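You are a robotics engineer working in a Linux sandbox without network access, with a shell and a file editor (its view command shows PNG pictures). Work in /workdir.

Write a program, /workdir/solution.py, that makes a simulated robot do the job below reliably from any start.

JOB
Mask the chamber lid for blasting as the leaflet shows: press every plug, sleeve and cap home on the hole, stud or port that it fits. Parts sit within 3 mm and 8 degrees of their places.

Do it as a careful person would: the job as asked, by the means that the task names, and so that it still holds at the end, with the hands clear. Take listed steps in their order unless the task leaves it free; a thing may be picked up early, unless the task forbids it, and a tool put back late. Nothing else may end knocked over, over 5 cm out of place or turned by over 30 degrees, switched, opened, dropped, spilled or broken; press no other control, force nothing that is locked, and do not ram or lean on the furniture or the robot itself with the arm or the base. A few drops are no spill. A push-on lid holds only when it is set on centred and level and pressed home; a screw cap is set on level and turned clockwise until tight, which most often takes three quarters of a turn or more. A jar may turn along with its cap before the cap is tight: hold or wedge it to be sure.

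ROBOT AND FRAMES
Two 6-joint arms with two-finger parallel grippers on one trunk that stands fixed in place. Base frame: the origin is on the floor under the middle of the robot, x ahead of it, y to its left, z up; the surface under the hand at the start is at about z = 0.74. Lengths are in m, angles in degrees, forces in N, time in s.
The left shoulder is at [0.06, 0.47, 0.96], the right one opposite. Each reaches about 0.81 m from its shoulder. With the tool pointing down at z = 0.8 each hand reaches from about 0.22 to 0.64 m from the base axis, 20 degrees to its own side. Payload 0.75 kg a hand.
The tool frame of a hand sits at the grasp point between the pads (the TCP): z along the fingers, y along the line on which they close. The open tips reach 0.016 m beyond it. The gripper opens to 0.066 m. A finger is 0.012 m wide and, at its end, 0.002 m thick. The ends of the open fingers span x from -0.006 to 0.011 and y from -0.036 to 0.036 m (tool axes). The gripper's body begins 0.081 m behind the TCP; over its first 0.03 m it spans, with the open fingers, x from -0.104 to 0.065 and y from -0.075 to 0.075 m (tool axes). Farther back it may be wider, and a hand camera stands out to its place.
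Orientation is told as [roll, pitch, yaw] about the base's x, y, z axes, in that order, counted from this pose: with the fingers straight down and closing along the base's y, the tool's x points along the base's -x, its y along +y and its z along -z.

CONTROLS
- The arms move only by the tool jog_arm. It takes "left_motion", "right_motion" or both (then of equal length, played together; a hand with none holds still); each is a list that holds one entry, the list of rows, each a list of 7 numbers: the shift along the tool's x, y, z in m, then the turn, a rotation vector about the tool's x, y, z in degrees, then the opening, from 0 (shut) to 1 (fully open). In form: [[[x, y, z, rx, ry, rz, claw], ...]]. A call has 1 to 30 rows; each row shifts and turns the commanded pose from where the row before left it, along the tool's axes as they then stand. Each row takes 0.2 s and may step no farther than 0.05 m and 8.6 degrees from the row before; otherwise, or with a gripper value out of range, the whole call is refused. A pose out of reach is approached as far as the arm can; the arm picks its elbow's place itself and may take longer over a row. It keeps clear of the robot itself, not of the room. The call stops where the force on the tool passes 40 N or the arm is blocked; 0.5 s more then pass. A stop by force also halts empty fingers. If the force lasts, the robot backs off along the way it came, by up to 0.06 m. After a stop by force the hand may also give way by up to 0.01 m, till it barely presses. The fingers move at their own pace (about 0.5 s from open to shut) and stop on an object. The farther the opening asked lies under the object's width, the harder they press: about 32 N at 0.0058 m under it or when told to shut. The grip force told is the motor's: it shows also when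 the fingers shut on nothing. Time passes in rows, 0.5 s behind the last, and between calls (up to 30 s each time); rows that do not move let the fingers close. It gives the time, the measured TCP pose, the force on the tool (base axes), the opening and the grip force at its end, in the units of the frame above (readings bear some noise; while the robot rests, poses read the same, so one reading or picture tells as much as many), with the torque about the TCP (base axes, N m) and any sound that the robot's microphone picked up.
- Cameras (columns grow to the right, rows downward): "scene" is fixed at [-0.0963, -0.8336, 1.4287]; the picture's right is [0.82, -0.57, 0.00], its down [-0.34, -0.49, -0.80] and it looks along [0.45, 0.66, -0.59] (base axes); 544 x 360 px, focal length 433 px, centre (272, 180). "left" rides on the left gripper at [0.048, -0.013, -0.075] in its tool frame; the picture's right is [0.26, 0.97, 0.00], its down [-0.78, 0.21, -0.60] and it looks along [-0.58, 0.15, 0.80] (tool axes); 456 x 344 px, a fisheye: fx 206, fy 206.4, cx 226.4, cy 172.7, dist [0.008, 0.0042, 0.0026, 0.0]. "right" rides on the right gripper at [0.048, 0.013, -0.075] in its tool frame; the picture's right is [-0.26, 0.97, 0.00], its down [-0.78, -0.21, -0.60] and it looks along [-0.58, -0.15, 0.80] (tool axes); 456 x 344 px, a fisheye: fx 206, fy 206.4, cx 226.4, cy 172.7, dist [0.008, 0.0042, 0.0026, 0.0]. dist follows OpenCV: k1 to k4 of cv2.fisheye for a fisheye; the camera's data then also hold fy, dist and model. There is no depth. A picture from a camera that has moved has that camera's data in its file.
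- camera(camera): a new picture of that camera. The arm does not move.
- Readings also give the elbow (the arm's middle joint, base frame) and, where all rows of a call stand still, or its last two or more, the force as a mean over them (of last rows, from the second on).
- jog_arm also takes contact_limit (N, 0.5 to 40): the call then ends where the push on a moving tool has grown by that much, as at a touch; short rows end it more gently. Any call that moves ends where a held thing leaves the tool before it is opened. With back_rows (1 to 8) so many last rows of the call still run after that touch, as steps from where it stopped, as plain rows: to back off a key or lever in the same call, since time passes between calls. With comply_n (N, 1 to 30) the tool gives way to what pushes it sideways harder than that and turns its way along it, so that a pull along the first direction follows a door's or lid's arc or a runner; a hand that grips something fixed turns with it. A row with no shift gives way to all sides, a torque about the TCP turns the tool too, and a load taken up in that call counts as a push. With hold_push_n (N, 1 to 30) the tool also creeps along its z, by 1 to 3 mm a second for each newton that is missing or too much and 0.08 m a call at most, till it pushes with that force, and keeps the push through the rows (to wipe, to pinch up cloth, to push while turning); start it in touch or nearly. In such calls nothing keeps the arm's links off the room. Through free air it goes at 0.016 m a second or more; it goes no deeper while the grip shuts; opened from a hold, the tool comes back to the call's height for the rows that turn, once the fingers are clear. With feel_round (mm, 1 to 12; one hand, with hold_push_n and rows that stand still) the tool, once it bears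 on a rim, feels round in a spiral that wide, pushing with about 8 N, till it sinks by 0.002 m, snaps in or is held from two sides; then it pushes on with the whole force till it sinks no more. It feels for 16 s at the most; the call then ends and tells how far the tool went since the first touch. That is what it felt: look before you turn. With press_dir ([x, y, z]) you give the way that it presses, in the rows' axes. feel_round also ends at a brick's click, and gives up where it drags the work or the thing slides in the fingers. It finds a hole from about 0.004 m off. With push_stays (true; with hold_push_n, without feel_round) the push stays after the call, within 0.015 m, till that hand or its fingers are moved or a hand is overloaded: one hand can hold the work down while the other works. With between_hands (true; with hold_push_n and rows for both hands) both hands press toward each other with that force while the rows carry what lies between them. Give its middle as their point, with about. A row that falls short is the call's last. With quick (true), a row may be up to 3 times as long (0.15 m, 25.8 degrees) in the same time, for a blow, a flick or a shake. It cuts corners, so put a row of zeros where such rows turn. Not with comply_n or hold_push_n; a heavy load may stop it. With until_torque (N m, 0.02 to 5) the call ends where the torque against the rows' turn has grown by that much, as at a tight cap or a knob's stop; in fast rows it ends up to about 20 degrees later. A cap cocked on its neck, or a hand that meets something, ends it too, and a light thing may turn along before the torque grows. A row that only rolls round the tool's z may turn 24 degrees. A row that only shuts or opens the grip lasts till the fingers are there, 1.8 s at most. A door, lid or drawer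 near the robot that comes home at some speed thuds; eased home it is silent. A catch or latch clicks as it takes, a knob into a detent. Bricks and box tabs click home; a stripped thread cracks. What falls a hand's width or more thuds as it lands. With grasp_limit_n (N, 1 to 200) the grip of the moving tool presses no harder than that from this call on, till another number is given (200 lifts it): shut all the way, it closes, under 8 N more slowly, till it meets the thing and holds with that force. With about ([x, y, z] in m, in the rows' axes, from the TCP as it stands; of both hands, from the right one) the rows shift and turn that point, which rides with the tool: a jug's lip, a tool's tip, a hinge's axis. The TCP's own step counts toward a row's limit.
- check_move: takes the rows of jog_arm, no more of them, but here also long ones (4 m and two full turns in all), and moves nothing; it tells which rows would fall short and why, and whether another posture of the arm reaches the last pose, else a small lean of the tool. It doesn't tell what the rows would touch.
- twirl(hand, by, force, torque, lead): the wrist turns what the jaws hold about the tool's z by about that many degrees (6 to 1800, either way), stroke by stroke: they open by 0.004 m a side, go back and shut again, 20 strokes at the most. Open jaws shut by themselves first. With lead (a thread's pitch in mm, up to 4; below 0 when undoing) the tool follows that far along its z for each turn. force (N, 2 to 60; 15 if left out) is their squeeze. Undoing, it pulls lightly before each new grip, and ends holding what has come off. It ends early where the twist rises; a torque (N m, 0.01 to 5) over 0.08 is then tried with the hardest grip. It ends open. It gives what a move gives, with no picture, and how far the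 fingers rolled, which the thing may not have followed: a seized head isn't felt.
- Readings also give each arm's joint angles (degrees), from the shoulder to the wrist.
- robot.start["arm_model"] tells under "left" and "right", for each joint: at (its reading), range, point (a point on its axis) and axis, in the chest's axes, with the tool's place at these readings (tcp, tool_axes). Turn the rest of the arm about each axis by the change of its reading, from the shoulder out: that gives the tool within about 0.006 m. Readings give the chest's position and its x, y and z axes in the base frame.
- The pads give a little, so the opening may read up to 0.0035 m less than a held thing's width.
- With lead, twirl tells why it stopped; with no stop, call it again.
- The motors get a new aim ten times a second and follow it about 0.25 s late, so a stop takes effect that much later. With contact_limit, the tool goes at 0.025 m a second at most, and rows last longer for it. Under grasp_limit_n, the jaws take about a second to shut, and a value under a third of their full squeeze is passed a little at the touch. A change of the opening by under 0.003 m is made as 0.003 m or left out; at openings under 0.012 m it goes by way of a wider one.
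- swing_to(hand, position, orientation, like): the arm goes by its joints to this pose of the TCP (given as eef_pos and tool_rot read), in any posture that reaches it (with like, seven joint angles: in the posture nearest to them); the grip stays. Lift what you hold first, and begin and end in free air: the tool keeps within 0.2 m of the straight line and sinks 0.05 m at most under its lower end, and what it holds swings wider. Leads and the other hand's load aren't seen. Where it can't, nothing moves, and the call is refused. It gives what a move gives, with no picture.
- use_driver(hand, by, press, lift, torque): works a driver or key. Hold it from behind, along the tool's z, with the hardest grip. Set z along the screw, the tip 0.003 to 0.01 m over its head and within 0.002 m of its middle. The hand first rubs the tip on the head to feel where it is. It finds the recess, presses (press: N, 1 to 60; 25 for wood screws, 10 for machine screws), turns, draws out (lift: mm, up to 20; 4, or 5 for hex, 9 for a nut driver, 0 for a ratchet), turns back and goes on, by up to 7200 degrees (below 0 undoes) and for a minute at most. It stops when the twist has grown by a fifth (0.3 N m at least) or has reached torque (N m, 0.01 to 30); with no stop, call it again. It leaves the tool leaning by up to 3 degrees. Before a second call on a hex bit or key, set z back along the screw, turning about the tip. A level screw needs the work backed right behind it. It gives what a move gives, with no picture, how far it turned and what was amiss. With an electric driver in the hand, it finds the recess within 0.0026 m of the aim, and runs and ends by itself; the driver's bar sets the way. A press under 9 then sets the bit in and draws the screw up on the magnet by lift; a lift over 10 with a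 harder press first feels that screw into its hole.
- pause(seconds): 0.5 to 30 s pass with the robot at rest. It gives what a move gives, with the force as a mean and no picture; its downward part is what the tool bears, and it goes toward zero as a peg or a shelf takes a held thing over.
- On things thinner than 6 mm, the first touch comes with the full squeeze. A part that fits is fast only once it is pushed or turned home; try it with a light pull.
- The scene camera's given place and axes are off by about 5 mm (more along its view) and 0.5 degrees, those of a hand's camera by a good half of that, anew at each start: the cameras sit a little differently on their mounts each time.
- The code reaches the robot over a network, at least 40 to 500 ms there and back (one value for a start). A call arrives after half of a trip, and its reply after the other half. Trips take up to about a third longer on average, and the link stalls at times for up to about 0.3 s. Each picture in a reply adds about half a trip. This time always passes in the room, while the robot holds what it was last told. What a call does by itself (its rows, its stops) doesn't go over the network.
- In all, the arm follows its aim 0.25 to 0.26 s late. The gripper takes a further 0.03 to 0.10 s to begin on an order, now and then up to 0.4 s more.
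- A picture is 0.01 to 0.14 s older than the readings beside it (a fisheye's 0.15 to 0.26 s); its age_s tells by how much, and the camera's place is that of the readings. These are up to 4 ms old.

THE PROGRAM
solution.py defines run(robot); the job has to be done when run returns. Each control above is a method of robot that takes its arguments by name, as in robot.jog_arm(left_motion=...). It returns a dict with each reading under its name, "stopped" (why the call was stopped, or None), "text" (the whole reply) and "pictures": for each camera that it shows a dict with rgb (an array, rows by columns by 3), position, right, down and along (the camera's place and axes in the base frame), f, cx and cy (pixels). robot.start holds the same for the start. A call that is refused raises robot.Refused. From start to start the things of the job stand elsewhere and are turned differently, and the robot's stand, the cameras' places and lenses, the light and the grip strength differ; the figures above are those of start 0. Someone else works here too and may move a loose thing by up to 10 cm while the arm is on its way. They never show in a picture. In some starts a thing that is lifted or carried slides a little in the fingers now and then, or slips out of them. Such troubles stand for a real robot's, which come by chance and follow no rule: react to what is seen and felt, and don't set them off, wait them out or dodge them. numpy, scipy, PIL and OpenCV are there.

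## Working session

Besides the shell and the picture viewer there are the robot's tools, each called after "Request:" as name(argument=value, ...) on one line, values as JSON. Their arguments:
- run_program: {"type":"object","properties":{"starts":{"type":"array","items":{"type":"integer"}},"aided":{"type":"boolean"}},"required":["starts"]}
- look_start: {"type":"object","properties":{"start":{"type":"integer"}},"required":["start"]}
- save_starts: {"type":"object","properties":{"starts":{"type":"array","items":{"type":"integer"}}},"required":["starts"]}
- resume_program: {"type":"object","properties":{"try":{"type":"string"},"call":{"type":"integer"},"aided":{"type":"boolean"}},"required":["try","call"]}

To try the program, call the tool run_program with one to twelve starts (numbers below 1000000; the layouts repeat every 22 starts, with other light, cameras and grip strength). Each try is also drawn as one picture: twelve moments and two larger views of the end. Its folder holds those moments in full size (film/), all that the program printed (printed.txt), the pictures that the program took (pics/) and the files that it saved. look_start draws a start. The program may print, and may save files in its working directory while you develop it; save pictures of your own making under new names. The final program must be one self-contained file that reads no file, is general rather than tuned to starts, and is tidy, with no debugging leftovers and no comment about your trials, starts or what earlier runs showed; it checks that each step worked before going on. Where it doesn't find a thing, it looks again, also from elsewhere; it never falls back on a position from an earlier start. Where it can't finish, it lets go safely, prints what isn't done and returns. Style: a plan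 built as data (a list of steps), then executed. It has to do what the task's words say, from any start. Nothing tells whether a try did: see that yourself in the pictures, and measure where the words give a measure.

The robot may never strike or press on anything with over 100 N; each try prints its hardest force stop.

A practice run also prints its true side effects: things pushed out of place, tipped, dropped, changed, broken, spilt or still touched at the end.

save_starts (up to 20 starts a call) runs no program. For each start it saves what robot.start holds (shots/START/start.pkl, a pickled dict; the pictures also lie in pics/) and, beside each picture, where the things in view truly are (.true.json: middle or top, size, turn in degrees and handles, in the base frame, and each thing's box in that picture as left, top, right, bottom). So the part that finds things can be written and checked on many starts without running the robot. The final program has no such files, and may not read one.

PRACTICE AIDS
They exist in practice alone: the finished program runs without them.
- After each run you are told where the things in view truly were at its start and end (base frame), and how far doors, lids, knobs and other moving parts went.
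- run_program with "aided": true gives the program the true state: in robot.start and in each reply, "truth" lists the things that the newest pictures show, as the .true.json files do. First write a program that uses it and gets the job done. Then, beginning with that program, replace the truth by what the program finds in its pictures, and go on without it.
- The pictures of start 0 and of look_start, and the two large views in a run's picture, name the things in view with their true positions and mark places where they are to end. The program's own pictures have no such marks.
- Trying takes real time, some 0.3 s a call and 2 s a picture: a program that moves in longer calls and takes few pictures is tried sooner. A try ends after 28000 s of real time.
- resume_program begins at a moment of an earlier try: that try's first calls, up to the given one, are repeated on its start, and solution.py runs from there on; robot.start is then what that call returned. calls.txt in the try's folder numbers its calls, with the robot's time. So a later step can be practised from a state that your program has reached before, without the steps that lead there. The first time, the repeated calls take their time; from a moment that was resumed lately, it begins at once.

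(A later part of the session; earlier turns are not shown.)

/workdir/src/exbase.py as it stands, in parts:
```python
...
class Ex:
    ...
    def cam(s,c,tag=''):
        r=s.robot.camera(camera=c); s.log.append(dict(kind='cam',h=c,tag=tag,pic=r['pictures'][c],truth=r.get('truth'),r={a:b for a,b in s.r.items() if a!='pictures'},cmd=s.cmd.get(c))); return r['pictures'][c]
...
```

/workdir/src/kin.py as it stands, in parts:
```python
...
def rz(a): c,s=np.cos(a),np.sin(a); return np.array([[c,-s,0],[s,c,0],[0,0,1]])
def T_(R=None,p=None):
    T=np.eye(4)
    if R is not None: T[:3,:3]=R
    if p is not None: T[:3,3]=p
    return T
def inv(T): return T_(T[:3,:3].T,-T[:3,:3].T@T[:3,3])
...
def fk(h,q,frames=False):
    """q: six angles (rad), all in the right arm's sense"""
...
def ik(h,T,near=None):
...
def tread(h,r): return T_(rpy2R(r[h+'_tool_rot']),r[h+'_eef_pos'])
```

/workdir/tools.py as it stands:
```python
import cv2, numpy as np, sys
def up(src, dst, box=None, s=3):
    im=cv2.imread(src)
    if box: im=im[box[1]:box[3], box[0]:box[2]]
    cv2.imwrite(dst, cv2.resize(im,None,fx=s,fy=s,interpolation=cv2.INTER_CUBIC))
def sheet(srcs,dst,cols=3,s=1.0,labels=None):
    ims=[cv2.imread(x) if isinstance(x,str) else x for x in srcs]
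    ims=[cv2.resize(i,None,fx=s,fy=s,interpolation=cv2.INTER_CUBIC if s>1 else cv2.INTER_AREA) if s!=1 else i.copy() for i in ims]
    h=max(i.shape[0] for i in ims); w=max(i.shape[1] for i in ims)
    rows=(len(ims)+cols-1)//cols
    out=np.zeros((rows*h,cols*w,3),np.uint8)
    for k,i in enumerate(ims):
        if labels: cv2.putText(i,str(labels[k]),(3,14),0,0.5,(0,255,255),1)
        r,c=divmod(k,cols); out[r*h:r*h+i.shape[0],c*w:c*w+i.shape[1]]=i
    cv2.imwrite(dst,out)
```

```bash
cd /workdir; cat > an1.py <<'EOF'
import sys; sys.path.insert(0,'src')
from kin import *
import pickle
np.set_printoptions(linewidth=200,suppress=True)
for run in sys.argv[1:]:
  L=pickle.load(open(run+'/log.pkl','rb'))
  prev=None
  for i,l in enumerate(L):
    if l['kind']=='cam' or l['h']!='right': continue
    h=l['h']; r=l['r']; qc=ik(h,l['cmd']); qr=ik(h,tread(h,r))
    if i<54 and i%2==0 or (i>54 and i<84):
      print(i,'dcmd',np.round(np.degrees(qc-prev),1) if prev is not None else '', 'err',np.round(np.degrees(qr-qc),2),np.round((tread(h,r)[:3,3]-l['cmd'][:3,3])*1e3,1),r[h+'_ft_force'])
    prev=qc
EOF
python3 an1.py runs/006_start0; python3 an1.py runs/006_start22 | tail -15
```

```text
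2 dcmd [ 0.1 -0.1  0.3  0.  -0.1  0.1] err [-0.28  0.78  0.45 -0.04  0.26 -0.48] [-0.8 -4.7 -9.1] [-1.2, -2.0, 0.7]
4 dcmd [ 0.1 -0.1  0.3  0.  -0.1  0.1] err [-0.34  1.03  0.32  0.11 -0.01 -0.48] [  0.1  -3.8 -10.7] [2.5, 3.0, 0.9]
6 dcmd [ 0.1 -0.1  0.2  0.  -0.1  0.1] err [-0.51  1.33  0.22  0.11  0.07 -0.65] [  1.   -4.9 -12.8] [3.8, 3.3, 0.5]
8 dcmd [ 0.1 -0.1  0.2  0.  -0.1  0.1] err [-0.49  1.61  0.07  0.12  0.08 -0.64] [  1.1  -4.5 -14.5] [2.9, 3.9, -0.3]
10 dcmd [ 0.1 -0.1  0.2  0.  -0.1  0.1] err [-0.51  1.9  -0.03  0.21  0.1  -0.69] [  1.1  -4.4 -16.5] [3.9, 4.8, -1.3]
12 dcmd [-0.1  0.1 -0.2  0.   0.1 -0.1] err [-0.25  1.76  0.41  0.08 -0.06 -0.19] [ -1.3  -4.2 -17.5] [3.6, 3.0, -0.5]
14 dcmd [-0.1  0.1 -0.2  0.   0.1 -0.1] err [-0.08  1.5   0.88  0.09 -0.12 -0.03] [ -3.6  -4.5 -17.5] [-0.5, -0.8, -1.2]
16 dcmd [-0.1  0.1 -0.2  0.   0.1 -0.1] err [ 0.1   1.18  1.28  0.08 -0.34  0.16] [ -5.3  -4.  -16.7] [-1.7, -1.4, -1.1]
18 dcmd [-0.1  0.1 -0.3  0.   0.1 -0.1] err [ 0.26  0.93  1.    0.07 -0.09  0.23] [ -5.7  -2.4 -13.2] [-3.2, -3.0, -0.3]
20 dcmd [-0.1  0.1 -0.3  0.   0.1 -0.1] err [ 0.39  0.64  1.19  0.13 -0.21  0.24] [ -6.8  -1.6 -11.6] [-2.9, -2.9, -1.2]
22 dcmd [-0.1  0.1 -0.3  0.   0.1 -0.1] err [ 0.38  0.33  1.32  0.11 -0.3   0.14] [-6.6 -1.6 -9.5] [-4.2, -4.3, -0.2]
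24 dcmd [-0.1  0.1 -0.3  0.   0.1 -0.1] err [ 0.39  0.57  0.97  0.11 -0.19  0.16] [-6.  -0.7 -9.9] [-4.6, -4.5, -0.8]
26 dcmd [-0.1  0.1 -0.3  0.   0.1 -0.1] err [ 0.4   0.47  1.09  0.11 -0.22  0.17] [-6.3 -0.9 -9.7] [-4.2, -4.2, -0.4]
28 dcmd [ 0.1  0.2 -0.3  0.   0.1  0.1] err [ 0.27  0.41  1.28  0.11 -0.35  0.13] [ -5.7  -2.  -10.1] [-3.3, -4.2, 0.6]
30 dcmd [ 0.1  0.2 -0.3  0.   0.1  0.1] err [ 0.08  0.49  1.11  0.1  -0.26 -0.05] [ -4.2  -2.8 -10. ] [-3.6, -4.4, -0.5]
32 dcmd [ 0.1  0.2 -0.3  0.   0.1  0.1] err [-0.04  0.48  1.11  0.1  -0.25 -0.17] [-3.4 -3.6 -9.9] [-3.4, -3.7, -1.3]
34 dcmd [ 0.1  0.2 -0.3  0.   0.1  0.1] err [-0.2   0.35  1.26  0.1  -0.27 -0.33] [-2.7 -4.9 -9.5] [-4.7, -5.7, -0.1]
36 dcmd [ 0.1  0.2 -0.3  0.   0.1  0.1] err [-0.34  0.5   1.03  0.11 -0.19 -0.27] [-1.3 -5.3 -9.7] [-4.3, -4.4, 0.1]
38 dcmd [-0.1 -0.2  0.3  0.  -0.1 -0.1] err [-0.34  0.5   1.03  0.11 -0.19 -0.27] [-1.3 -5.3 -9.7] [-3.6, -4.4, -1.3]
40 dcmd [-0.1 -0.2  0.3  0.  -0.1 -0.1] err [-0.19  0.81  0.48  0.11 -0.09 -0.12] [-1.  -3.  -9.7] [0.3, -0.5, 0.8]
42 dcmd [-0.1 -0.2  0.3  0.  -0.1 -0.1] err [-0.04  1.18  0.23  0.11  0.07  0.03] [ -1.9  -1.9 -11.8] [2.7, 3.0, 0.6]
44 dcmd [-0.1 -0.2  0.3  0.  -0.1 -0.1] err [ 0.1   1.47  0.31  0.12 -0.02  0.15] [ -3.1  -1.4 -14.8] [3.7, 2.7, 0.1]
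46 dcmd [-0.1 -0.2  0.3  0.  -0.1 -0.1] err [0.29 1.79 0.08 0.05 0.11 0.26] [ -4.   -0.2 -16.4] [3.0, 5.0, 0.2]
48 dcmd [-0.1 -0.2  0.3  0.  -0.1 -0.1] err [ 0.43  2.09 -0.02  0.05  0.05  0.3 ] [ -4.7   0.9 -18.6] [4.2, 4.8, -0.1]
50 dcmd [-0.1 -0.2  0.3  0.  -0.1 -0.1] err [ 0.39  1.99  0.26  0.12 -0.06  0.24] [ -5.2   0.2 -19. ] [5.0, 5.9, -0.1]
52 dcmd [-0.1 -0.2  0.3  0.  -0.1 -0.1] err [0.37 2.03 0.08 0.11 0.08 0.22] [ -4.8   0.3 -18.4] [4.1, 5.4, -0.6]
56 dcmd [ -3.5  47.3 -81.2   1.1  76.7 -39.5] err [ 0.25  0.5   1.25  0.3  -0.29  0.35] [ -4.7  -1.  -10. ] [-2.7, -2.5, 1.4]
58 dcmd [-14.7 -30.3  39.5  34.6 -30.5  74.4] err [ 0.25  2.26 -0.35 -0.1   0.53 -0.23] [ -2.6   0.5 -17.8] [6.0, 3.8, -0.4]
60 dcmd [  2.6  15.1 -20.6 -14.5  21.2 -73.1] err [-0.37  0.46  1.09  0.14 -0.18  0.24] [-1.5 -4.7 -8.6] [-5.5, -4.6, 0.1]
62 dcmd [  4.9 -15.3  33.2  -8.2 -36.5  19.8] err [-0.39  1.94  0.02  0.57  0.27 -0.66] [ -2.3  -4.3 -16.6] [4.8, 3.7, -1.5]
64 dcmd [-16.   -0.1   2.1  24.    2.  -60.3] err [ 0.23  0.35  1.2  -0.09 -0.56  0.28] [-5.7 -1.4 -8.5] [-4.2, -1.4, 1.4]
66 dcmd [ 12.6 -11.3  19.5  -5.  -24.5  65.2] err [-0.27  1.68  0.05 -0.05  0.28 -0.24] [ -1.8  -4.3 -13.7] [3.8, 2.1, -2.0]
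68 dcmd [ -8.5  16.5 -35.7   4.3  39.3 -27.6] err [ 0.32  0.48  0.96 -0.29 -0.3   0.3 ] [-4.6 -0.9 -9. ] [-5.2, -2.5, 0.4]
70 dcmd [  5.9  14.3 -28.   -9.6  24.2 -41.1] err [-0.25  0.56  1.   -0.13 -0.27  0.51] [-0.7 -3.9 -9.5] [-6.4, -5.9, -0.8]
72 dcmd [-5.7 -9.5 14.3  7.  -7.  76.2] err [ 0.31  2.34 -0.08 -0.06  0.21 -0.29] [ -3.1   0.9 -19.5] [6.6, 4.1, -0.2]
74 dcmd [ 29.3  10.3 -14.4 -44.8  -0.8 -56.7] err [-0.04  2.2   0.1   0.38  0.27  0.31] [ -2.2  -2.2 -21.6] [3.3, 5.2, 0.1]
76 dcmd [-20.9   0.9   1.9  38.   -0.9  -2.7] err [ 0.15  0.2   0.84 -0.34 -0.51  0.33] [-1.6 -1.  -6.1] [1.5, -0.2, 1.3]
78 dcmd [  5.8  -2.2   3.6  -7.3  -6.8 120.4] err [-0.31  0.51  1.19  0.2  -0.65 -0.41] [ -0.7  -3.9 -10.8] [2.1, 0.6, 0.5]
80 dcmd [  -7.7  -37.9   64.     8.   -52.2 -125.9] err [ 0.22  1.56  0.15  0.01  0.02 -0.12] [ -3.4  -0.5 -12.9] [2.6, 2.5, -0.4]
82 dcmd [ 10.4  23.9 -39.6 -16.   37.   61.8] err [-0.14  0.54  1.08  0.02 -0.13 -0.37] [ -2.9  -5.  -10. ] [-3.4, -4.1, 0.2]
52 dcmd [-0.1 -0.2  0.3  0.  -0.1 -0.1] err [0.4  2.02 0.09 0.04 0.15 0.17] [ -5.    0.1 -18.4] [4.7, 6.2, -1.0]
56 dcmd [ -3.5  47.3 -81.2   1.1  76.7 -39.5] err [0.3  0.76 0.62 0.31 0.11 0.37] [-4.9 -0.3 -9.4] [-5.9, -6.7, -0.5]
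58 dcmd [-14.7 -30.3  39.5  34.6 -30.5  74.4] err [ 0.27  2.04  0.01 -0.15  0.12 -0.26] [ -2.6   0.4 -17.8] [5.3, 3.4, -0.3]
60 dcmd [  2.6  15.1 -20.6 -14.5  21.2 -73.1] err [-0.39  0.74  0.71  0.17  0.    0.43] [-1.  -4.4 -9.3] [-5.7, -5.1, -0.6]
62 dcmd [  4.9 -15.3  33.2  -8.2 -36.5  19.8] err [-0.17  1.81  0.18  0.34  0.15 -0.53] [ -3.2  -3.6 -16.2] [4.4, 3.6, -0.1]
64 dcmd [-16.   -0.1   2.1  24.    2.  -60.3] err [ 0.27  0.57  0.64 -0.42  0.05  0.62] [-5.  -1.6 -7.9] [-4.7, -2.2, 0.7]
66 dcmd [ 12.6 -11.3  19.5  -5.  -24.5  65.2] err [-0.2   1.64  0.12  0.23  0.13 -0.49] [ -2.4  -3.3 -13.5] [4.0, 1.5, -2.1]
68 dcmd [ -8.5  16.5 -35.7   4.3  39.3 -27.6] err [ 0.14  0.38  1.26  0.04 -0.49  0.19] [-4.7 -1.5 -9.3] [-4.2, -2.4, -0.1]
70 dcmd [  5.9  14.3 -28.   -9.6  24.2 -41.1] err [-0.19  0.5   1.2  -0.1  -0.32  0.47] [-1.5 -3.7 -9.8] [-6.8, -5.5, -1.2]
72 dcmd [-5.7 -9.5 14.3  7.  -7.  76.2] err [ 0.39  2.24  0.08 -0.25  0.13 -0.55] [ -3.5   0.8 -19.5] [6.2, 3.8, 0.5]
74 dcmd [ 29.3  10.3 -14.4 -44.8  -0.8 -56.7] err [-0.02  2.06  0.35  0.4  -0.04  0.16] [ -2.1  -1.8 -21.6] [3.7, 8.0, -0.1]
76 dcmd [-20.9   0.9   1.9  38.   -0.9  -2.7] err [ 0.05  0.68 -0.   -0.26 -0.07  0.38] [-0.3 -0.8 -6.4] [-1.3, 0.6, 2.2]
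78 dcmd [  5.8  -2.2   3.6  -7.3  -6.8 120.4] err [-0.27  0.58  1.04  0.1  -0.18 -0.47] [ -1.5  -4.7 -10.5] [-5.1, -6.3, 0.6]
80 dcmd [  -7.7  -37.9   64.     8.   -52.2 -125.9] err [ 0.43  1.73  0.06 -0.17 -0.05  0.59] [ -3.8   0.7 -13.7] [3.6, 3.3, -1.7]
82 dcmd [ 10.4  23.9 -39.6 -16.   37.   61.8] err [-0.26  0.27  1.48  0.07 -0.48 -0.35] [-2.6 -5.9 -9.7] [-3.9, -4.6, -0.1]
```

```bash
cd /workdir; cat > src/cam.py <<'EOF'
import cv2
class Cam:
    def __init__(s,pic):
        s.rgb=pic['rgb']; s.T=T_(Rot.from_matrix(np.array([pic['right'],pic['down'],pic['along']]).T).as_matrix(),pic['position'])
        s.f=np.array([pic['f'],pic.get('fy',pic['f'])]); s.c=np.array([pic['cx'],pic['cy']]); s.k=pic.get('dist') if pic.get('model')=='fisheye' else None
    def px(s,P):
        P=np.asarray(P,float)
        if s.k is None: return P[...,:2]/np.maximum(P[...,2:],1e-6)*s.f+s.c
        r=np.hypot(P[...,0],P[...,1])+1e-12; t=np.arctan2(r,P[...,2]); t2=t*t; k=s.k
        return P[...,:2]*(t*(1+t2*(k[0]+t2*(k[1]+t2*(k[2]+t2*k[3]))))/r)[...,None]*s.f+s.c
    def ray(s,uv):
        m=(np.asarray(uv,float)-s.c)/s.f
        if s.k is None:
            d=np.concatenate([m,np.ones(m.shape[:-1]+(1,))],-1); return d/np.linalg.norm(d,axis=-1,keepdims=True)
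        d=np.linalg.norm(m,axis=-1)+1e-12; t=d.copy(); k=s.k
        for _ in range(8):
            t2=t*t; t=d/(1+t2*(k[0]+t2*(k[1]+t2*(k[2]+t2*k[3]))))
        return np.concatenate([m*(np.sin(t)/d)[...,None],np.cos(t)[...,None]],-1)
def tf(T,P): return np.asarray(P)@T[:3,:3].T+T[:3,3]
def ortho(cam,Tc,x0,x1,y0,y1,z,res):
    """top view; rows run along -x, columns along -y"""
    X,Y=np.meshgrid(np.arange(x1,x0,-res),np.arange(y1,y0,-res),indexing='ij')
    uv=cam.px(tf(inv(Tc),np.stack([X,Y,np.full_like(X,z)],-1))).astype(np.float32)
    return cv2.remap(cam.rgb,uv[...,0],uv[...,1],cv2.INTER_CUBIC)
EOF
cat > dev.py <<'EOF'
exec(open('/workdir/src/kin.py').read()); exec(open('/workdir/src/cam.py').read())
import pickle,sys,json
from tools import *
np.set_printoptions(linewidth=200,suppress=True)
def cams(run): return [l for l in pickle.load(open(run+'/log.pkl','rb')) if l['kind']=='cam']
EOF
python3 -c "
from dev import *
L=cams('runs/006_start0'); print(len(L))
ims=[]
for l in L[:12]:
    c=Cam(l['pic']); ims.append(ortho(c,c.T,0.30,0.55,-0.28,0.07,0.78,0.0007)[...,::-1].copy())
sheet(ims,'tmp/a.png',3,1,list(range(12)))
"
```

```text
41
```

View /workdir/tmp/a.png

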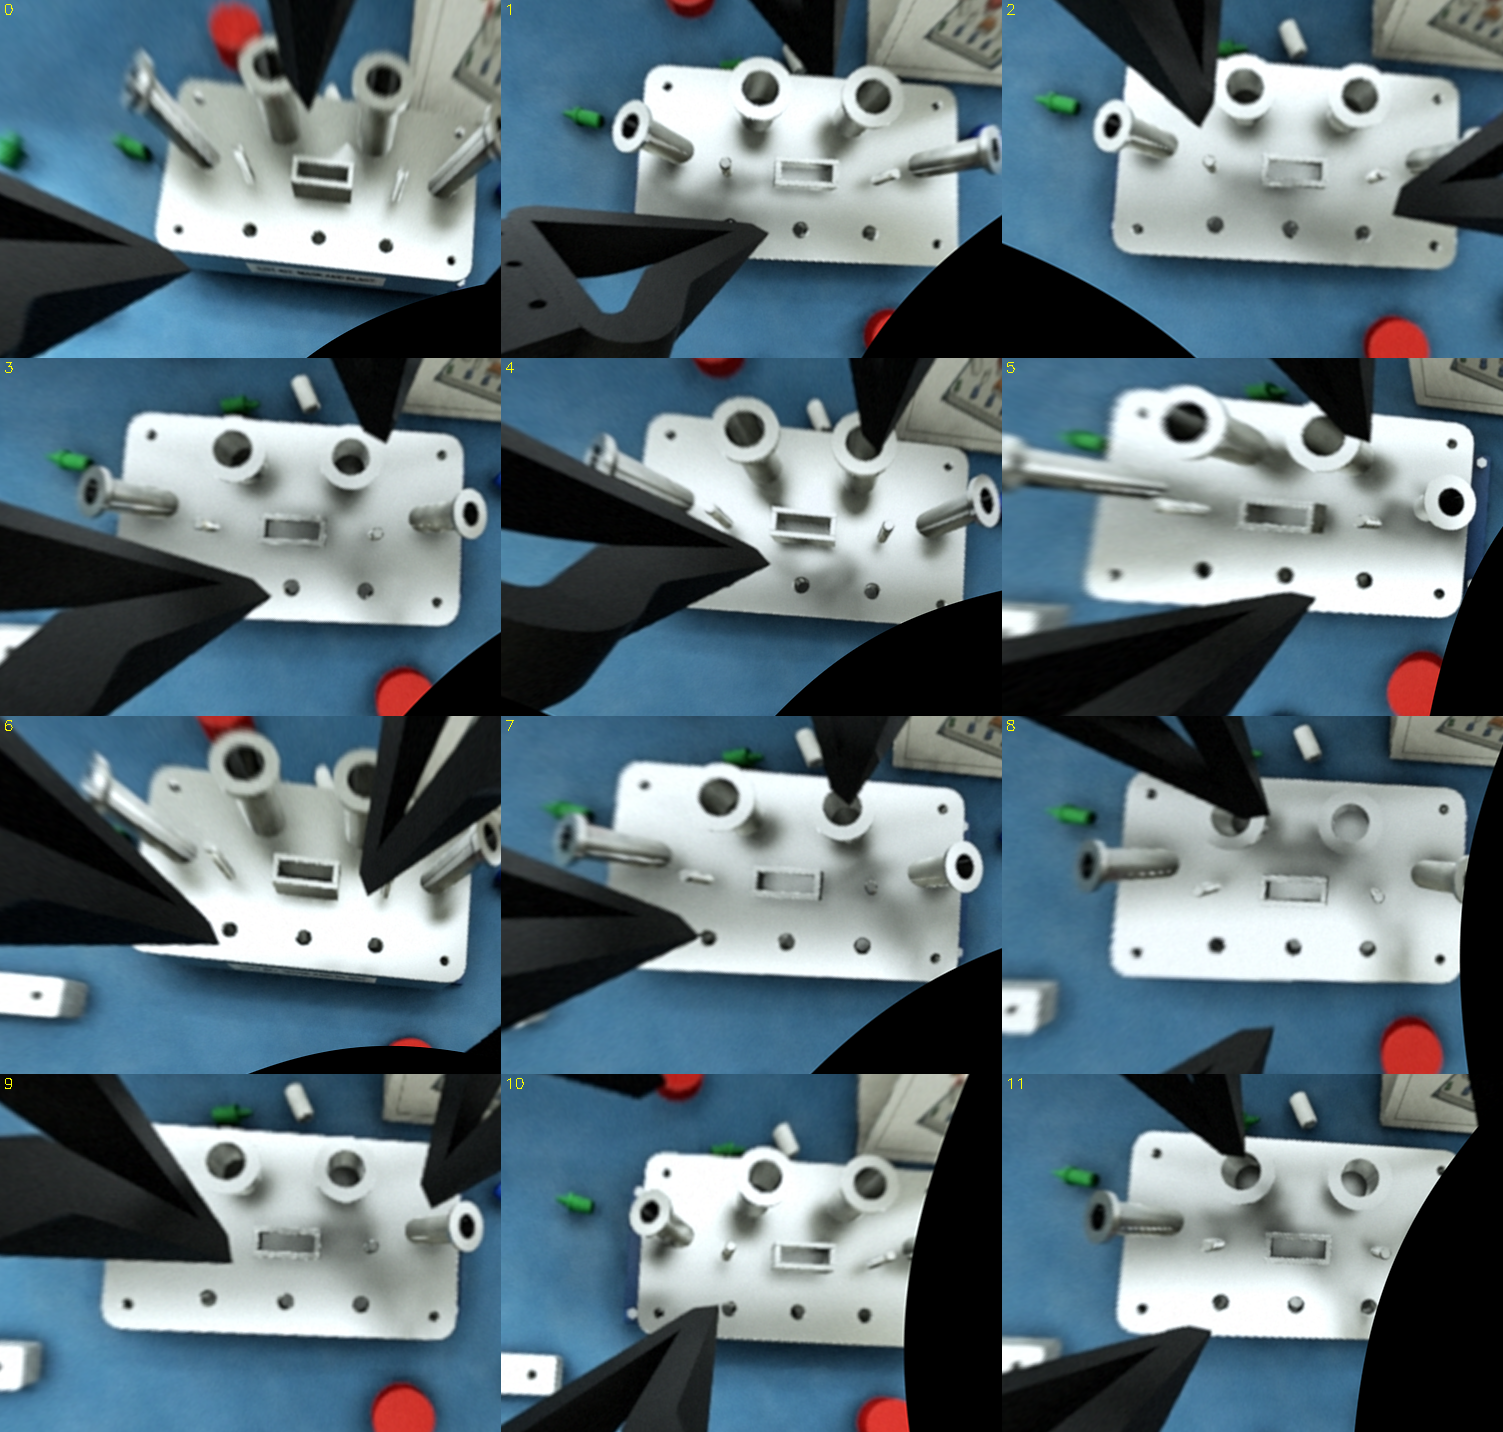

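```bash
cd /workdir; cat > ba.py <<'EOF'
from dev import *
from scipy.optimize import least_squares
from scipy.ndimage import map_coordinates
def se3(x): return T_(Rot.from_rotvec(x[:3]).as_matrix(),x[3:6])
M0=dict(hx=.07,hy=.12,cr=.012,sx=.052,sy=.102,sr=.0035,lx=-.046,ly=.051,lr=.005,wx=.04,wy=.04,wz=.035,wr=.02,wi=.012,nx=.005,ny=.112,nz=.045,na=0.5,nr=.015,ni=.008)
def circ(c,r,n,u=(1,0,0),v=(0,1,0),sign=1):
    a=np.arange(n)*2*np.pi/n; d=np.cos(a)[:,None]*np.array(u)+np.sin(a)[:,None]*np.array(v)
    return np.array(c)+r*d, d*sign
def model(m):
    """points, 3d normals (bright -> dark), group"""
    P=[];N=[];G=[]
    def add(pn,g): P.append(pn[0]);N.append(pn[1]);G.extend([g]*len(pn[0]))
    for s in(1,-1):
        t=np.linspace(-1,1,36)[:,None]; add((np.array([s*m['hx'],0,0])+t*[0,.102,0],np.tile([s,0,0],(36,1))),0)
        t=np.linspace(-1,1,20)[:,None]; add((np.array([0,s*m['hy'],0])+t*[.052,0,0],np.tile([0,s,0],(20,1))),0)
        for s2 in (1,-1):
            a=np.linspace(.2,1.37,4); d=np.stack([s*np.cos(a),s2*np.sin(a),0*a],1)
            add((np.array([s*(m['hx']-m['cr']),s2*(m['hy']-m['cr']),0])+m['cr']*d,d),0)
            add(circ([s*m['sx'],s2*m['sy'],0],m['sr'],10,sign=-1),1)
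        add(circ([m['wx'],s*m['wy'],m['wz']],m['wi'],16,sign=-1),3)
        add(circ([m['wx'],s*m['wy'],m['wz']],m['wr'],20),4)
        v=(0,s*np.cos(m['na']),-np.sin(m['na']))
        add(circ([m['nx'],s*m['ny'],m['nz']],m['ni'],12,v=v,sign=-1),5)
        add(circ([m['nx'],s*m['ny'],m['nz']],m['nr'],16,v=v),6)
    for s in (-1,0,1): add(circ([m['lx'],s*m['ly'],0],m['lr'],12,sign=-1),2)
    return np.vstack(P),np.vstack(N).astype(float),np.array(G)
def normals(cam,T,P,N,G,m):
    uv=cam.px(tf(T,P))
    ax=np.tile([0,0,1.],(len(P),1)); k=G>=5; ax[k,1]=np.sign(P[k,1])*np.sin(m['na']); ax[k,2]=np.cos(m['na'])
    t=cam.px(tf(T,P+1e-4*np.cross(ax,N)))-uv; n=np.stack([t[:,1],-t[:,0]],1); n/=np.linalg.norm(n,axis=1,keepdims=True)
    o=cam.px(tf(T,P+1e-4*N))-uv; n*=np.sign((n*o).sum(1))[:,None]
    return uv,n
def search(cam,uv,n,rng):
    s=np.arange(-rng-2,rng+2.01,.5); q=uv[:,None]+s[None,:,None]*n[:,None]
    q=q.astype(np.float32); pr=cv2.remap(cam.w,q[...,0],q[...,1],cv2.INTER_CUBIC); mx=cv2.remap(cam.mx,q[...,0],q[...,1],cv2.INTER_LINEAR)
    g=pr[:,:-4]-pr[:,4:]; ss=s[2:-2]
    sc=g*np.exp(-.5*(ss/(rng))**2); sc[:,0]=sc[:,-1]=-1e3
    j=sc.argmax(1); i=np.arange(len(j)); a,b,c=g[i,j-1],g[i,j],g[i,j+1]
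    d=ss[j]+.5*np.clip(.5*(a-c)/np.minimum(a-2*b+c,-1e-6),-1,1)
    ok=(b>25)&(b>=a)&(b>=c)&(uv[:,0]>4)&(uv[:,0]<451)&(uv[:,1]>4)&(uv[:,1]<339)
    return uv+d[:,None]*n,ok,mx[i,np.minimum(j+7,len(s)-1)]
def prep(l):
    c=Cam(l['pic']); c.w=cv2.GaussianBlur(c.rgb.min(2).astype(np.float32),(0,0),.6)
    dark=(cv2.GaussianBlur(c.rgb.max(2),(0,0),1)<48).astype(np.uint8); dark=cv2.morphologyEx(dark,cv2.MORPH_OPEN,np.ones((3,3)))
    n,lab,st,_=cv2.connectedComponentsWithStats(dark); c.mx=cv2.dilate((dark&(st[lab,4]>1500)).astype(np.float32),np.ones((7,7)))
    return c
def fit(c,T,m,sched,groups):
    P,N,G=model(m); k=np.isin(G,groups); P,N,G=P[k],N[k],G[k]
    for rng in sched:
        uv,n=normals(c,T,P,N,G,m); e,ok,fg=search(c,uv,n,rng); ok&=fg<.5
        f=lambda x:np.r_[((c.px(tf(se3(x)@T,P[ok]))-e[ok])*n[ok]).sum(1),x[:3]*10,x[3:]*50]
        s=least_squares(f,np.zeros(6),loss='cauchy',f_scale=max(.5,rng/6),x_scale=[.01]*3+[.001]*3); T=se3(s.x)@T
    return T,(np.abs(s.fun[:-6])<1).sum()
def draw(c,T,m,s=2):
    im=cv2.resize(c.rgb[...,::-1],None,fx=s,fy=s,interpolation=cv2.INTER_CUBIC)
    for u in c.px(tf(T,model(m)[0])): cv2.circle(im,(int((u[0]*s+(s-1)/2)*16),int((u[1]*s+(s-1)/2)*16)),16,(0,0,255),-1,cv2.LINE_AA,4)
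    return im
if __name__=='__main__':
    L=cams('runs/006_start0')+cams('runs/006_start22'); W=T_(rz(np.radians(-2)),[.428,-.108,.785]); out=[]
    for l in L:
        c=prep(l); T=inv(c.T)@W
        T,_=fit(c,T,M0,[25,25,18,12,8],[0]); T,n=fit(c,T,M0,[6,4,3],[0,1,2]); out.append((T,n))
    print([int(o[1]) for o in out]); pickle.dump(out,open('tmp/init.pkl','wb'))
    sheet([draw(prep(L[i]),out[i][0],M0) for i in (0,3,5,7)],'tmp/a.png',2)
EOF
time python3 ba.py
```

```text
[37, 101, 113, 99, 44, 56, 43, 97, 109, 109, 93, 82, 106, 104, 110, 113, 117, 98, 89, 112, 114, 95, 94, 101, 121, 93, 110, 101, 45, 77, 86, 80, 110, 74, 55, 69, 112, 87, 95, 97, 103, 27, 101, 115, 93, 35, 59, 26, 102, 114, 108, 91, 88, 110, 114, 104, 129, 114, 100, 96, 109, 114, 96, 86, 101, 119, 93, 104, 110, 73, 75, 92, 51, 108, 100, 119, 62, 121, 83, 105, 103, 103]
real	0m7.019s
user	0m6.579s
sys	0m0.332s
```

View /workdir/tmp/a.png

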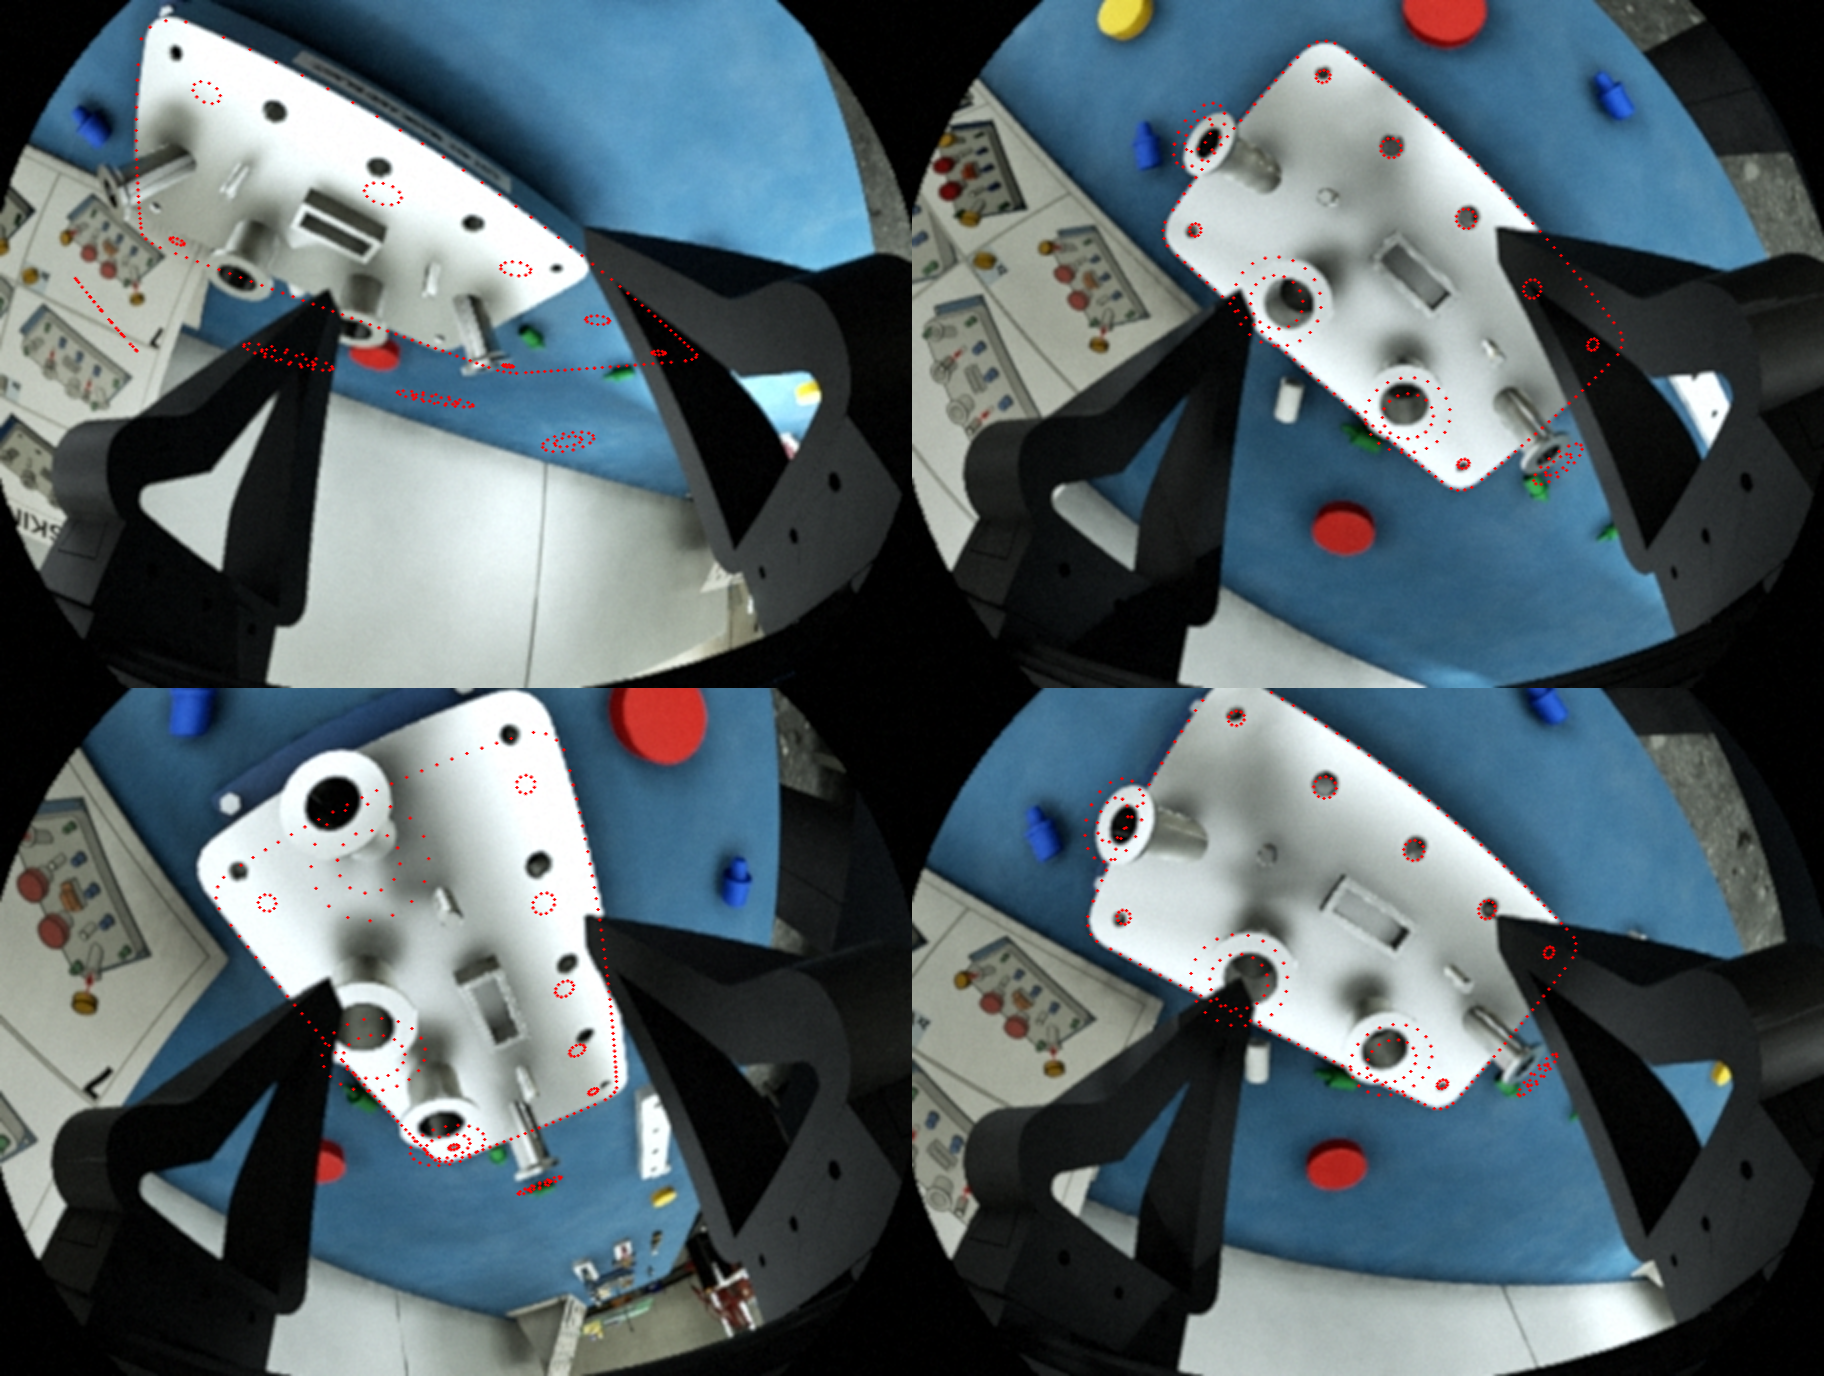

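```bash
cd /workdir; cat > ba2.py <<'EOF'
from ba import *
from scipy.sparse import lil_matrix
L=cams('runs/006_start0')+cams('runs/006_start22'); init=pickle.load(open('tmp/init.pkl','rb'))
idx=[i for i in range(len(L)) if init[i][1]>=85]
C=[prep(L[i]) for i in idx]; Ts=[init[i][0] for i in idx]; st=[int(i>=41) for i in idx]
m=dict(M0); m.update(wr=.018,wi=.010,wx=.038,wz=.032,nr=.014,ni=.007,ny=.11,nz=.042)
keys=[k for k in m if k!='hy']; bias=np.zeros(2); intr=np.zeros((2,5))
base=[(c.f.copy(),c.c.copy(),np.array(c.k)) for c in C]
def seti(j,v): C[j].f=base[j][0]*(1+v[:2]); C[j].c=base[j][1]+v[2:4]*100; C[j].k=base[j][2]+[v[4],0,0,0]
for it,rng in enumerate([6,5,4,3,2,2]):
    P,N,G=model(m); E=[]
    for c,T in zip(C,Ts):
        uv,n=normals(c,T,P,N,G,m); e,ok,fg=search(c,uv,n,rng); ok&=fg<.5; E.append((e[ok],n[ok],ok))
    nk=len(keys); ng=nk+2+10
    def f(x):
        mm=dict(m); mm.update({k:m[k]+x[i] for i,k in enumerate(keys)}); P=model(mm)[0]; r=[]
        for j,(c,T,(e,n,ok)) in enumerate(zip(C,Ts,E)):
            seti(j,intr[st[j]]+x[nk+2+5*st[j]:nk+7+5*st[j]]*(it>2))
            r.append(((c.px(tf(se3(x[ng+6*j:ng+6*j+6])@T,P[ok]))-e)*n).sum(1)+(bias+x[nk:nk+2]*1000)[st[j]])
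        return np.concatenate(r)
    x=np.zeros(ng+6*len(C)); cnt=np.cumsum([0]+[len(e[0]) for e in E])
    for _ in range(4):
        r=f(x); J=np.zeros((len(r),len(x)))
        for i in range(ng): d=x.copy(); d[i]+=1e-6; J[:,i]=(f(d)-r)/1e-6
        for i in range(6):
            d=x.copy(); d[ng+i::6]+=1e-6; g=(f(d)-r)/1e-6
            for j in range(len(C)): J[cnt[j]:cnt[j+1],ng+6*j+i]=g[cnt[j]:cnt[j+1]]
        w=1/(1+(r/max(.35,rng/5))**2); x-=np.linalg.solve(J.T@(J*w[:,None])+1e-3*np.eye(len(x)),J.T@(w*r))
    r=f(x); m.update({k:m[k]+x[i] for i,k in enumerate(keys)}); bias+=x[nk:nk+2]*1000; intr+=x[nk+2:ng].reshape(2,5)*(it>2)
    Ts=[se3(x[ng+6*j:ng+6*j+6])@T for j,T in enumerate(Ts)]
    g=np.concatenate([G[e[2]] for e in E])
    print({k:round(float(v)*1e3,2) for k,v in m.items()},bias.round(2),[round(float(np.median(abs(r[g==k]))),2) for k in range(7)]) if it in (2,5) else 0
print(intr.round(4))
pickle.dump((idx,Ts,m),open('tmp/ba.pkl','wb'))
EOF
time python3 ba2.py
```

```text
{'hx': 69.97, 'hy': 120.0, 'cr': 14.97, 'sx': 53.87, 'sy': 103.95, 'sr': 3.62, 'lx': -47.78, 'ly': 51.99, 'lr': 5.91, 'wx': 37.99, 'wy': 36.03, 'wz': 30.68, 'wr': 19.85, 'wi': 11.92, 'nx': 6.16, 'ny': 111.04, 'nz': 35.48, 'na': 482.19, 'nr': 14.83, 'ni': 7.86} [0.44 0.36] [0.12, 0.2, 0.25, 0.13, 0.21, 0.15, 0.2]
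{'hx': 69.93, 'hy': 120.0, 'cr': 14.79, 'sx': 53.84, 'sy': 103.9, 'sr': 3.57, 'lx': -47.67, 'ly': 51.99, 'lr': 5.94, 'wx': 38.01, 'wy': 35.99, 'wz': 30.57, 'wr': 19.83, 'wi': 11.87, 'nx': 6.09, 'ny': 110.92, 'nz': 35.64, 'na': 483.66, 'nr': 14.82, 'ni': 7.81} [0.41 0.32] [0.12, 0.2, 0.23, 0.14, 0.19, 0.14, 0.16]
[[-0.0007 -0.0015 -0.0041 -0.0032 -0.0027]
 [-0.0011 -0.002  -0.0053 -0.0036 -0.0022]]
real	0m8.022s
user	0m10.887s
sys	0m0.548s
```

```bash
cd /workdir; cat > an2.py <<'EOF'
from dev import *
from scipy.optimize import least_squares
def se3(x): return T_(Rot.from_rotvec(x[:3]).as_matrix(),x[3:6])
def log6(T): return np.r_[Rot.from_matrix(T[:3,:3]).as_rotvec(),T[:3,3]]
L=cams('runs/006_start0')+cams('runs/006_start22'); idx,Ts,m=pickle.load(open('tmp/ba.pkl','rb'))
h='right'
for st in (0,1):
    D=[(L[i],T) for i,T in zip(idx,Ts) if int(i>=41)==st]
    X=[inv(tread(h,l['r']))@Cam(l['pic']).T for l,T in D]; X0=T_(Rot.from_matrix([x[:3,:3] for x in X]).mean().as_matrix(),np.mean([x[:3,3] for x in X],0))
    print(X0.round(4))
    Q=[ik(h,tread(h,l['r'])) for l,T in D]
    def tau(q):
        T,ax,pt=fk(h,q,True); ms=[(pt[1]+.6*(pt[2]-pt[1]),.8,1),(pt[2]+.5*(pt[4]-pt[2]),.7,2),(T[:3,3]-.11*T[:3,2],.9,5)]
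        return np.array([sum(ax[j]@np.cross(p-pt[j],[0,0,-9.8*mm]) for p,mm,k in ms if j<=k) for j in range(6)])
    TA=[tau(q) for q in Q]
    def res(x,mode):
        W=T_(rz(x[0]),x[1:4]); r=[]
        for (l,T),q,ta in zip(D,Q,TA):
            dq=x[4:10]*(mode>=1)+x[10:16]*ta*(mode>=2)+x[22:28]*np.tanh(ta/.05)*(mode>=3)
            A=fk(h,q+dq)@X0@se3(x[16:22]); B=W@inv(T)
            e=log6(inv(A@inv(X0))@B@inv(X0)); r.append(np.r_[e[:3]*180/np.pi/.2,e[3:]*1e3])
        return np.r_[np.concatenate(r),x[4:16]*10,x[16:19]*100,x[19:22]*300,x[22:28]*10]
    for mode in range(4):
        x0=np.zeros(28); x0[1:4]=[.428,-.108,.785]
        s=least_squares(res,x0,args=(mode,),loss='soft_l1'); r=s.fun[:len(D)*6].reshape(-1,6)*[.2,.2,.2,1,1,1]
        print(mode,'rms',r.std(0).round(2),'W',s.x[:4].round(4),'off',np.degrees(s.x[4:10]).round(2),'flex',np.degrees(s.x[10:16]).round(2),'bl',np.degrees(s.x[22:]).round(2),'cam',np.degrees(s.x[16:19]).round(2),(s.x[19:22]*1e3).round(1))
        if mode==3 and st==0:
            for rr,q,ta in zip(r,Q,TA): print(np.degrees(q).round(0),ta.round(2),rr.round(1))
EOF
python3 an2.py
```

```text
[[-0.2551 -0.776  -0.5769  0.0478]
 [ 0.9669 -0.2049 -0.1519  0.0127]
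 [-0.0004 -0.5965  0.8026 -0.0748]
 [ 0.      0.      0.      1.    ]]
0 rms [1.33 2.85 1.57 2.24 3.32 3.55] W [-0.0227  0.4468 -0.1448  0.7772] off [-0. -0.  0. -0.  0. -0.] flex [ 0.  0.  0. -0.  0.  0.] bl [0. 0. 0. 0. 0. 0.] cam [-0.18 -1.91 -3.72] [ 0.4  2.  -0.8]
1 rms [0.09 0.1  0.07 0.29 0.21 0.29] W [-0.0284  0.458  -0.154   0.7761] off [-0.    0.48 -0.55 -4.84 -0.52 -0.74] flex [-0.  0.  0. -0.  0. -0.] bl [0. 0. 0. 0. 0. 0.] cam [-0.13 -0.07 -0.01] [-1.5  0.7 -1.9]
2 rms [0.09 0.09 0.07 0.29 0.22 0.28] W [-0.0285  0.4578 -0.1542  0.7766] off [-0.    0.32 -0.3  -4.84 -0.52 -0.73] flex [ 0.    0.01 -0.05 -0.   -0.18  0.  ] bl [0. 0. 0. 0. 0. 0.] cam [-0.14 -0.06 -0.01] [-1.5  0.8 -2.1]
3 rms [0.09 0.09 0.07 0.29 0.22 0.28] W [-0.0285  0.4578 -0.1542  0.7767] off [ 0.    0.16 -0.16 -4.84 -0.53 -0.73] flex [ 0.    0.01 -0.05  0.08 -0.22  0.  ] bl [-0.    0.16 -0.16 -0.02  0.01  0.  ] cam [-0.13 -0.07 -0.01] [-1.5  0.8 -2.1]
[ 51.  62.  32. -19. 111. -17.] [ 0.    9.3   3.34  0.24 -0.31 -0.  ] [-0.   0.1 -0.  -0.1 -0.4  0.2]
[37. 33. 70. 15. 81. 57.] [ 0.    7.89  3.53 -0.2  -0.06  0.  ] [0.1 0.  0.1 0.1 0.  0.3]
[ 38.  46.  51.   1. 102. -16.] [ 0.    8.66  3.39 -0.02 -0.25  0.  ] [ 0.   0.  -0.1 -0.2  0.2  0. ]
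[ 32.  36.  70.  16.  82. -19.] [ 0.    8.04  3.44 -0.21 -0.11 -0.  ] [ 0.   0.   0.  -0.1 -0.  -0.4]
[ 38.  51.  42.   6. 106. -60.] [ 0.    8.93  3.42 -0.08 -0.25 -0.  ] [ 0.1 -0.  -0.1 -0.   0.3 -0.1]
[32. 43. 55. 13. 99. 16.] [ 0.    8.47  3.41 -0.18 -0.23  0.  ] [-0.   0.1  0.  -0.4  0.2 -0.3]
[ 61.  53.  40. -31.  99. -40.] [ 0.    9.13  3.51  0.4  -0.15 -0.  ] [-0.1  0.  -0.1  0.2  0.   0.6]
[46. 50. 47. -0. 90. 76.] [ 0.    9.02  3.55  0.01 -0.1  -0.  ] [-0.2  0.1 -0.  -0.2 -0.4 -0.2]
[ 39.  13. 110.   7.  39. -49.] [ 0.    5.91  3.32 -0.05  0.24  0.  ] [-0.   0.1 -0.  -0.3 -0.2 -0.3]
[49. 36. 71. -9. 75. 12.] [ 0.    8.06  3.46  0.11 -0.04 -0.  ] [ 0.1 -0.1  0.1  0.4  0.   0.2]
[ 51.  55.  34. -14. 113. -28.] [ 0.    9.1   3.38  0.18 -0.29  0.  ] [-0.  -0.  -0.1 -0.1 -0.3  0.1]
[ 35.  28.  80.   4.  71. -49.] [ 0.    7.43  3.5  -0.04  0.01  0.  ] [-0.1  0.1  0.1 -0.3 -0.3 -0.1]
[35. 34. 72. 19. 80. 52.] [ 0.    7.91  3.45 -0.24 -0.09  0.  ] [-0.1  0.   0.  -0.1 -0.   0. ]
[ 47.  34.  75. -11.  82.   9.] [ 0.    7.77  3.35  0.14 -0.14  0.  ] [ 0.1  0.   0.   0.   0.1 -0. ]
[24. 35. 78. 36. 77. 55.] [ 0.    7.8   3.3  -0.41 -0.17 -0.  ] [-0.1 -0.1  0.   0.1 -0.  -0.1]
[35. 35. 69. 11. 83. 47.] [ 0.    7.96  3.47 -0.14 -0.1   0.  ] [ 0.1  0.   0.  -0.2  0.1  0. ]
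[ 59.  27.  89. -24.  66.  85.] [ 0.    7.15  3.29  0.26 -0.06  0.  ] [ 0.  -0.2  0.1  0.9  0.1  0.4]
[31. 48. 57. 18. 96.  6.] [ 0.    8.64  3.28 -0.24 -0.28  0.  ] [ 0.   0.1  0.1 -0.2  0.  -0.2]
[ 42.  42.  59.   1.  89. -39.] [ 0.    8.45  3.49 -0.02 -0.13  0.  ] [ 0.1 -0.  -0.1 -0.2  0.3 -0. ]
[ 34.  21.  99.  24.  48. -12.] [ 0.    6.67  3.35 -0.21  0.11 -0.  ] [ 0.1 -0.   0.  -0.2  0.4 -0.3]
[ 42.  55.  32.   3. 106. -55.] [ 0.    9.2   3.49 -0.04 -0.18 -0.  ] [ 0.1  0.  -0.1  0.   0.2 -0.4]
[ 31.  34.  78.  13.  74. -45.] [ 0.    7.73  3.33 -0.16 -0.09  0.  ] [-0.1  0.  -0.1  0.1 -0.2 -0.4]
[ 56.  38.  72. -15.  76.  25.] [ 0.    8.11  3.36  0.19 -0.1  -0.  ] [ 0.1 -0.2  0.1  0.6  0.3  0.6]
[ 36.  24.  93.  13.  53. -70.] [ 0.    7.04  3.42 -0.13  0.13  0.  ] [-0.1 -0.   0.1 -0.1 -0.3 -0.2]
[ 53.  33.  82. -24.  74. -27.] [ 0.    7.59  3.26  0.28 -0.13  0.  ] [-0.  -0.  -0.   0.1  0.1  0.5]
[ 48.  25.  87. -19.  69. -36.] [ 0.    7.08  3.42  0.22 -0.02  0.  ] [-0.1  0.1 -0.  -0.2 -0.1  0.1]
[ 39.  26.  91.   4.  52. -49.] [ 0.    7.22  3.42 -0.04  0.15 -0.  ] [ 0.  -0.  -0.1  0.  -0.1 -0.2]
[ 57.  16. 107. -18.  40.  36.] [0.   6.18 3.31 0.13 0.2  0.  ] [ 0.1 -0.1  0.1  0.4  0.1  0.3]
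[ 45.  34.  69.  -5.  78. -29.] [ 0.    7.99  3.56  0.07 -0.02  0.  ] [-0.   0.   0.  -0.1  0.2 -0. ]
[53. 19. 99. -6. 45. 58.] [0.   6.57 3.48 0.05 0.23 0.  ] [-0.1 -0.1  0.1  0.5 -0.4 -0.1]
[[-0.2561 -0.7753 -0.5774  0.0478]
 [ 0.9667 -0.2048 -0.1537  0.0126]
 [ 0.0009 -0.5975  0.8019 -0.0749]
 [ 0.      0.      0.      1.    ]]
0 rms [1.31 2.8  1.59 2.19 3.22 3.47] W [-0.0167  0.4466 -0.1445  0.7782] off [-0.  0.  0. -0. -0.  0.] flex [ 0. -0. -0.  0. -0.  0.] bl [0. 0. 0. 0. 0. 0.] cam [-0.29 -1.75 -4.12] [ 1.7  2.3 -0.4]
1 rms [0.08 0.09 0.07 0.26 0.23 0.25] W [-0.0282  0.4577 -0.1538  0.7751] off [-0.    0.5  -0.47 -4.79 -0.62 -0.78] flex [ 0. -0. -0. -0. -0. -0.] bl [0. 0. 0. 0. 0. 0.] cam [-0.18 -0.2  -0.16] [ 0.3  1.1 -0.2]
2 rms [0.09 0.08 0.06 0.26 0.23 0.23] W [-0.0285  0.4573 -0.1542  0.7756] off [-0.    0.25 -0.38 -4.78 -0.63 -0.76] flex [ 0.    0.01  0.01  0.14 -0.17 -0.  ] bl [0. 0. 0. 0. 0. 0.] cam [-0.18 -0.2  -0.17] [ 0.3  1.  -0.2]
3 rms [0.08 0.08 0.06 0.27 0.24 0.23] W [-0.0285  0.4573 -0.1542  0.7756] off [ 0.    0.12 -0.23 -4.78 -0.63 -0.76] flex [-0.    0.02  0.04  0.21 -0.33  0.  ] bl [-0.    0.12 -0.23 -0.01  0.03  0.  ] cam [-0.18 -0.21 -0.17] [ 0.3  1.  -0.2]
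```

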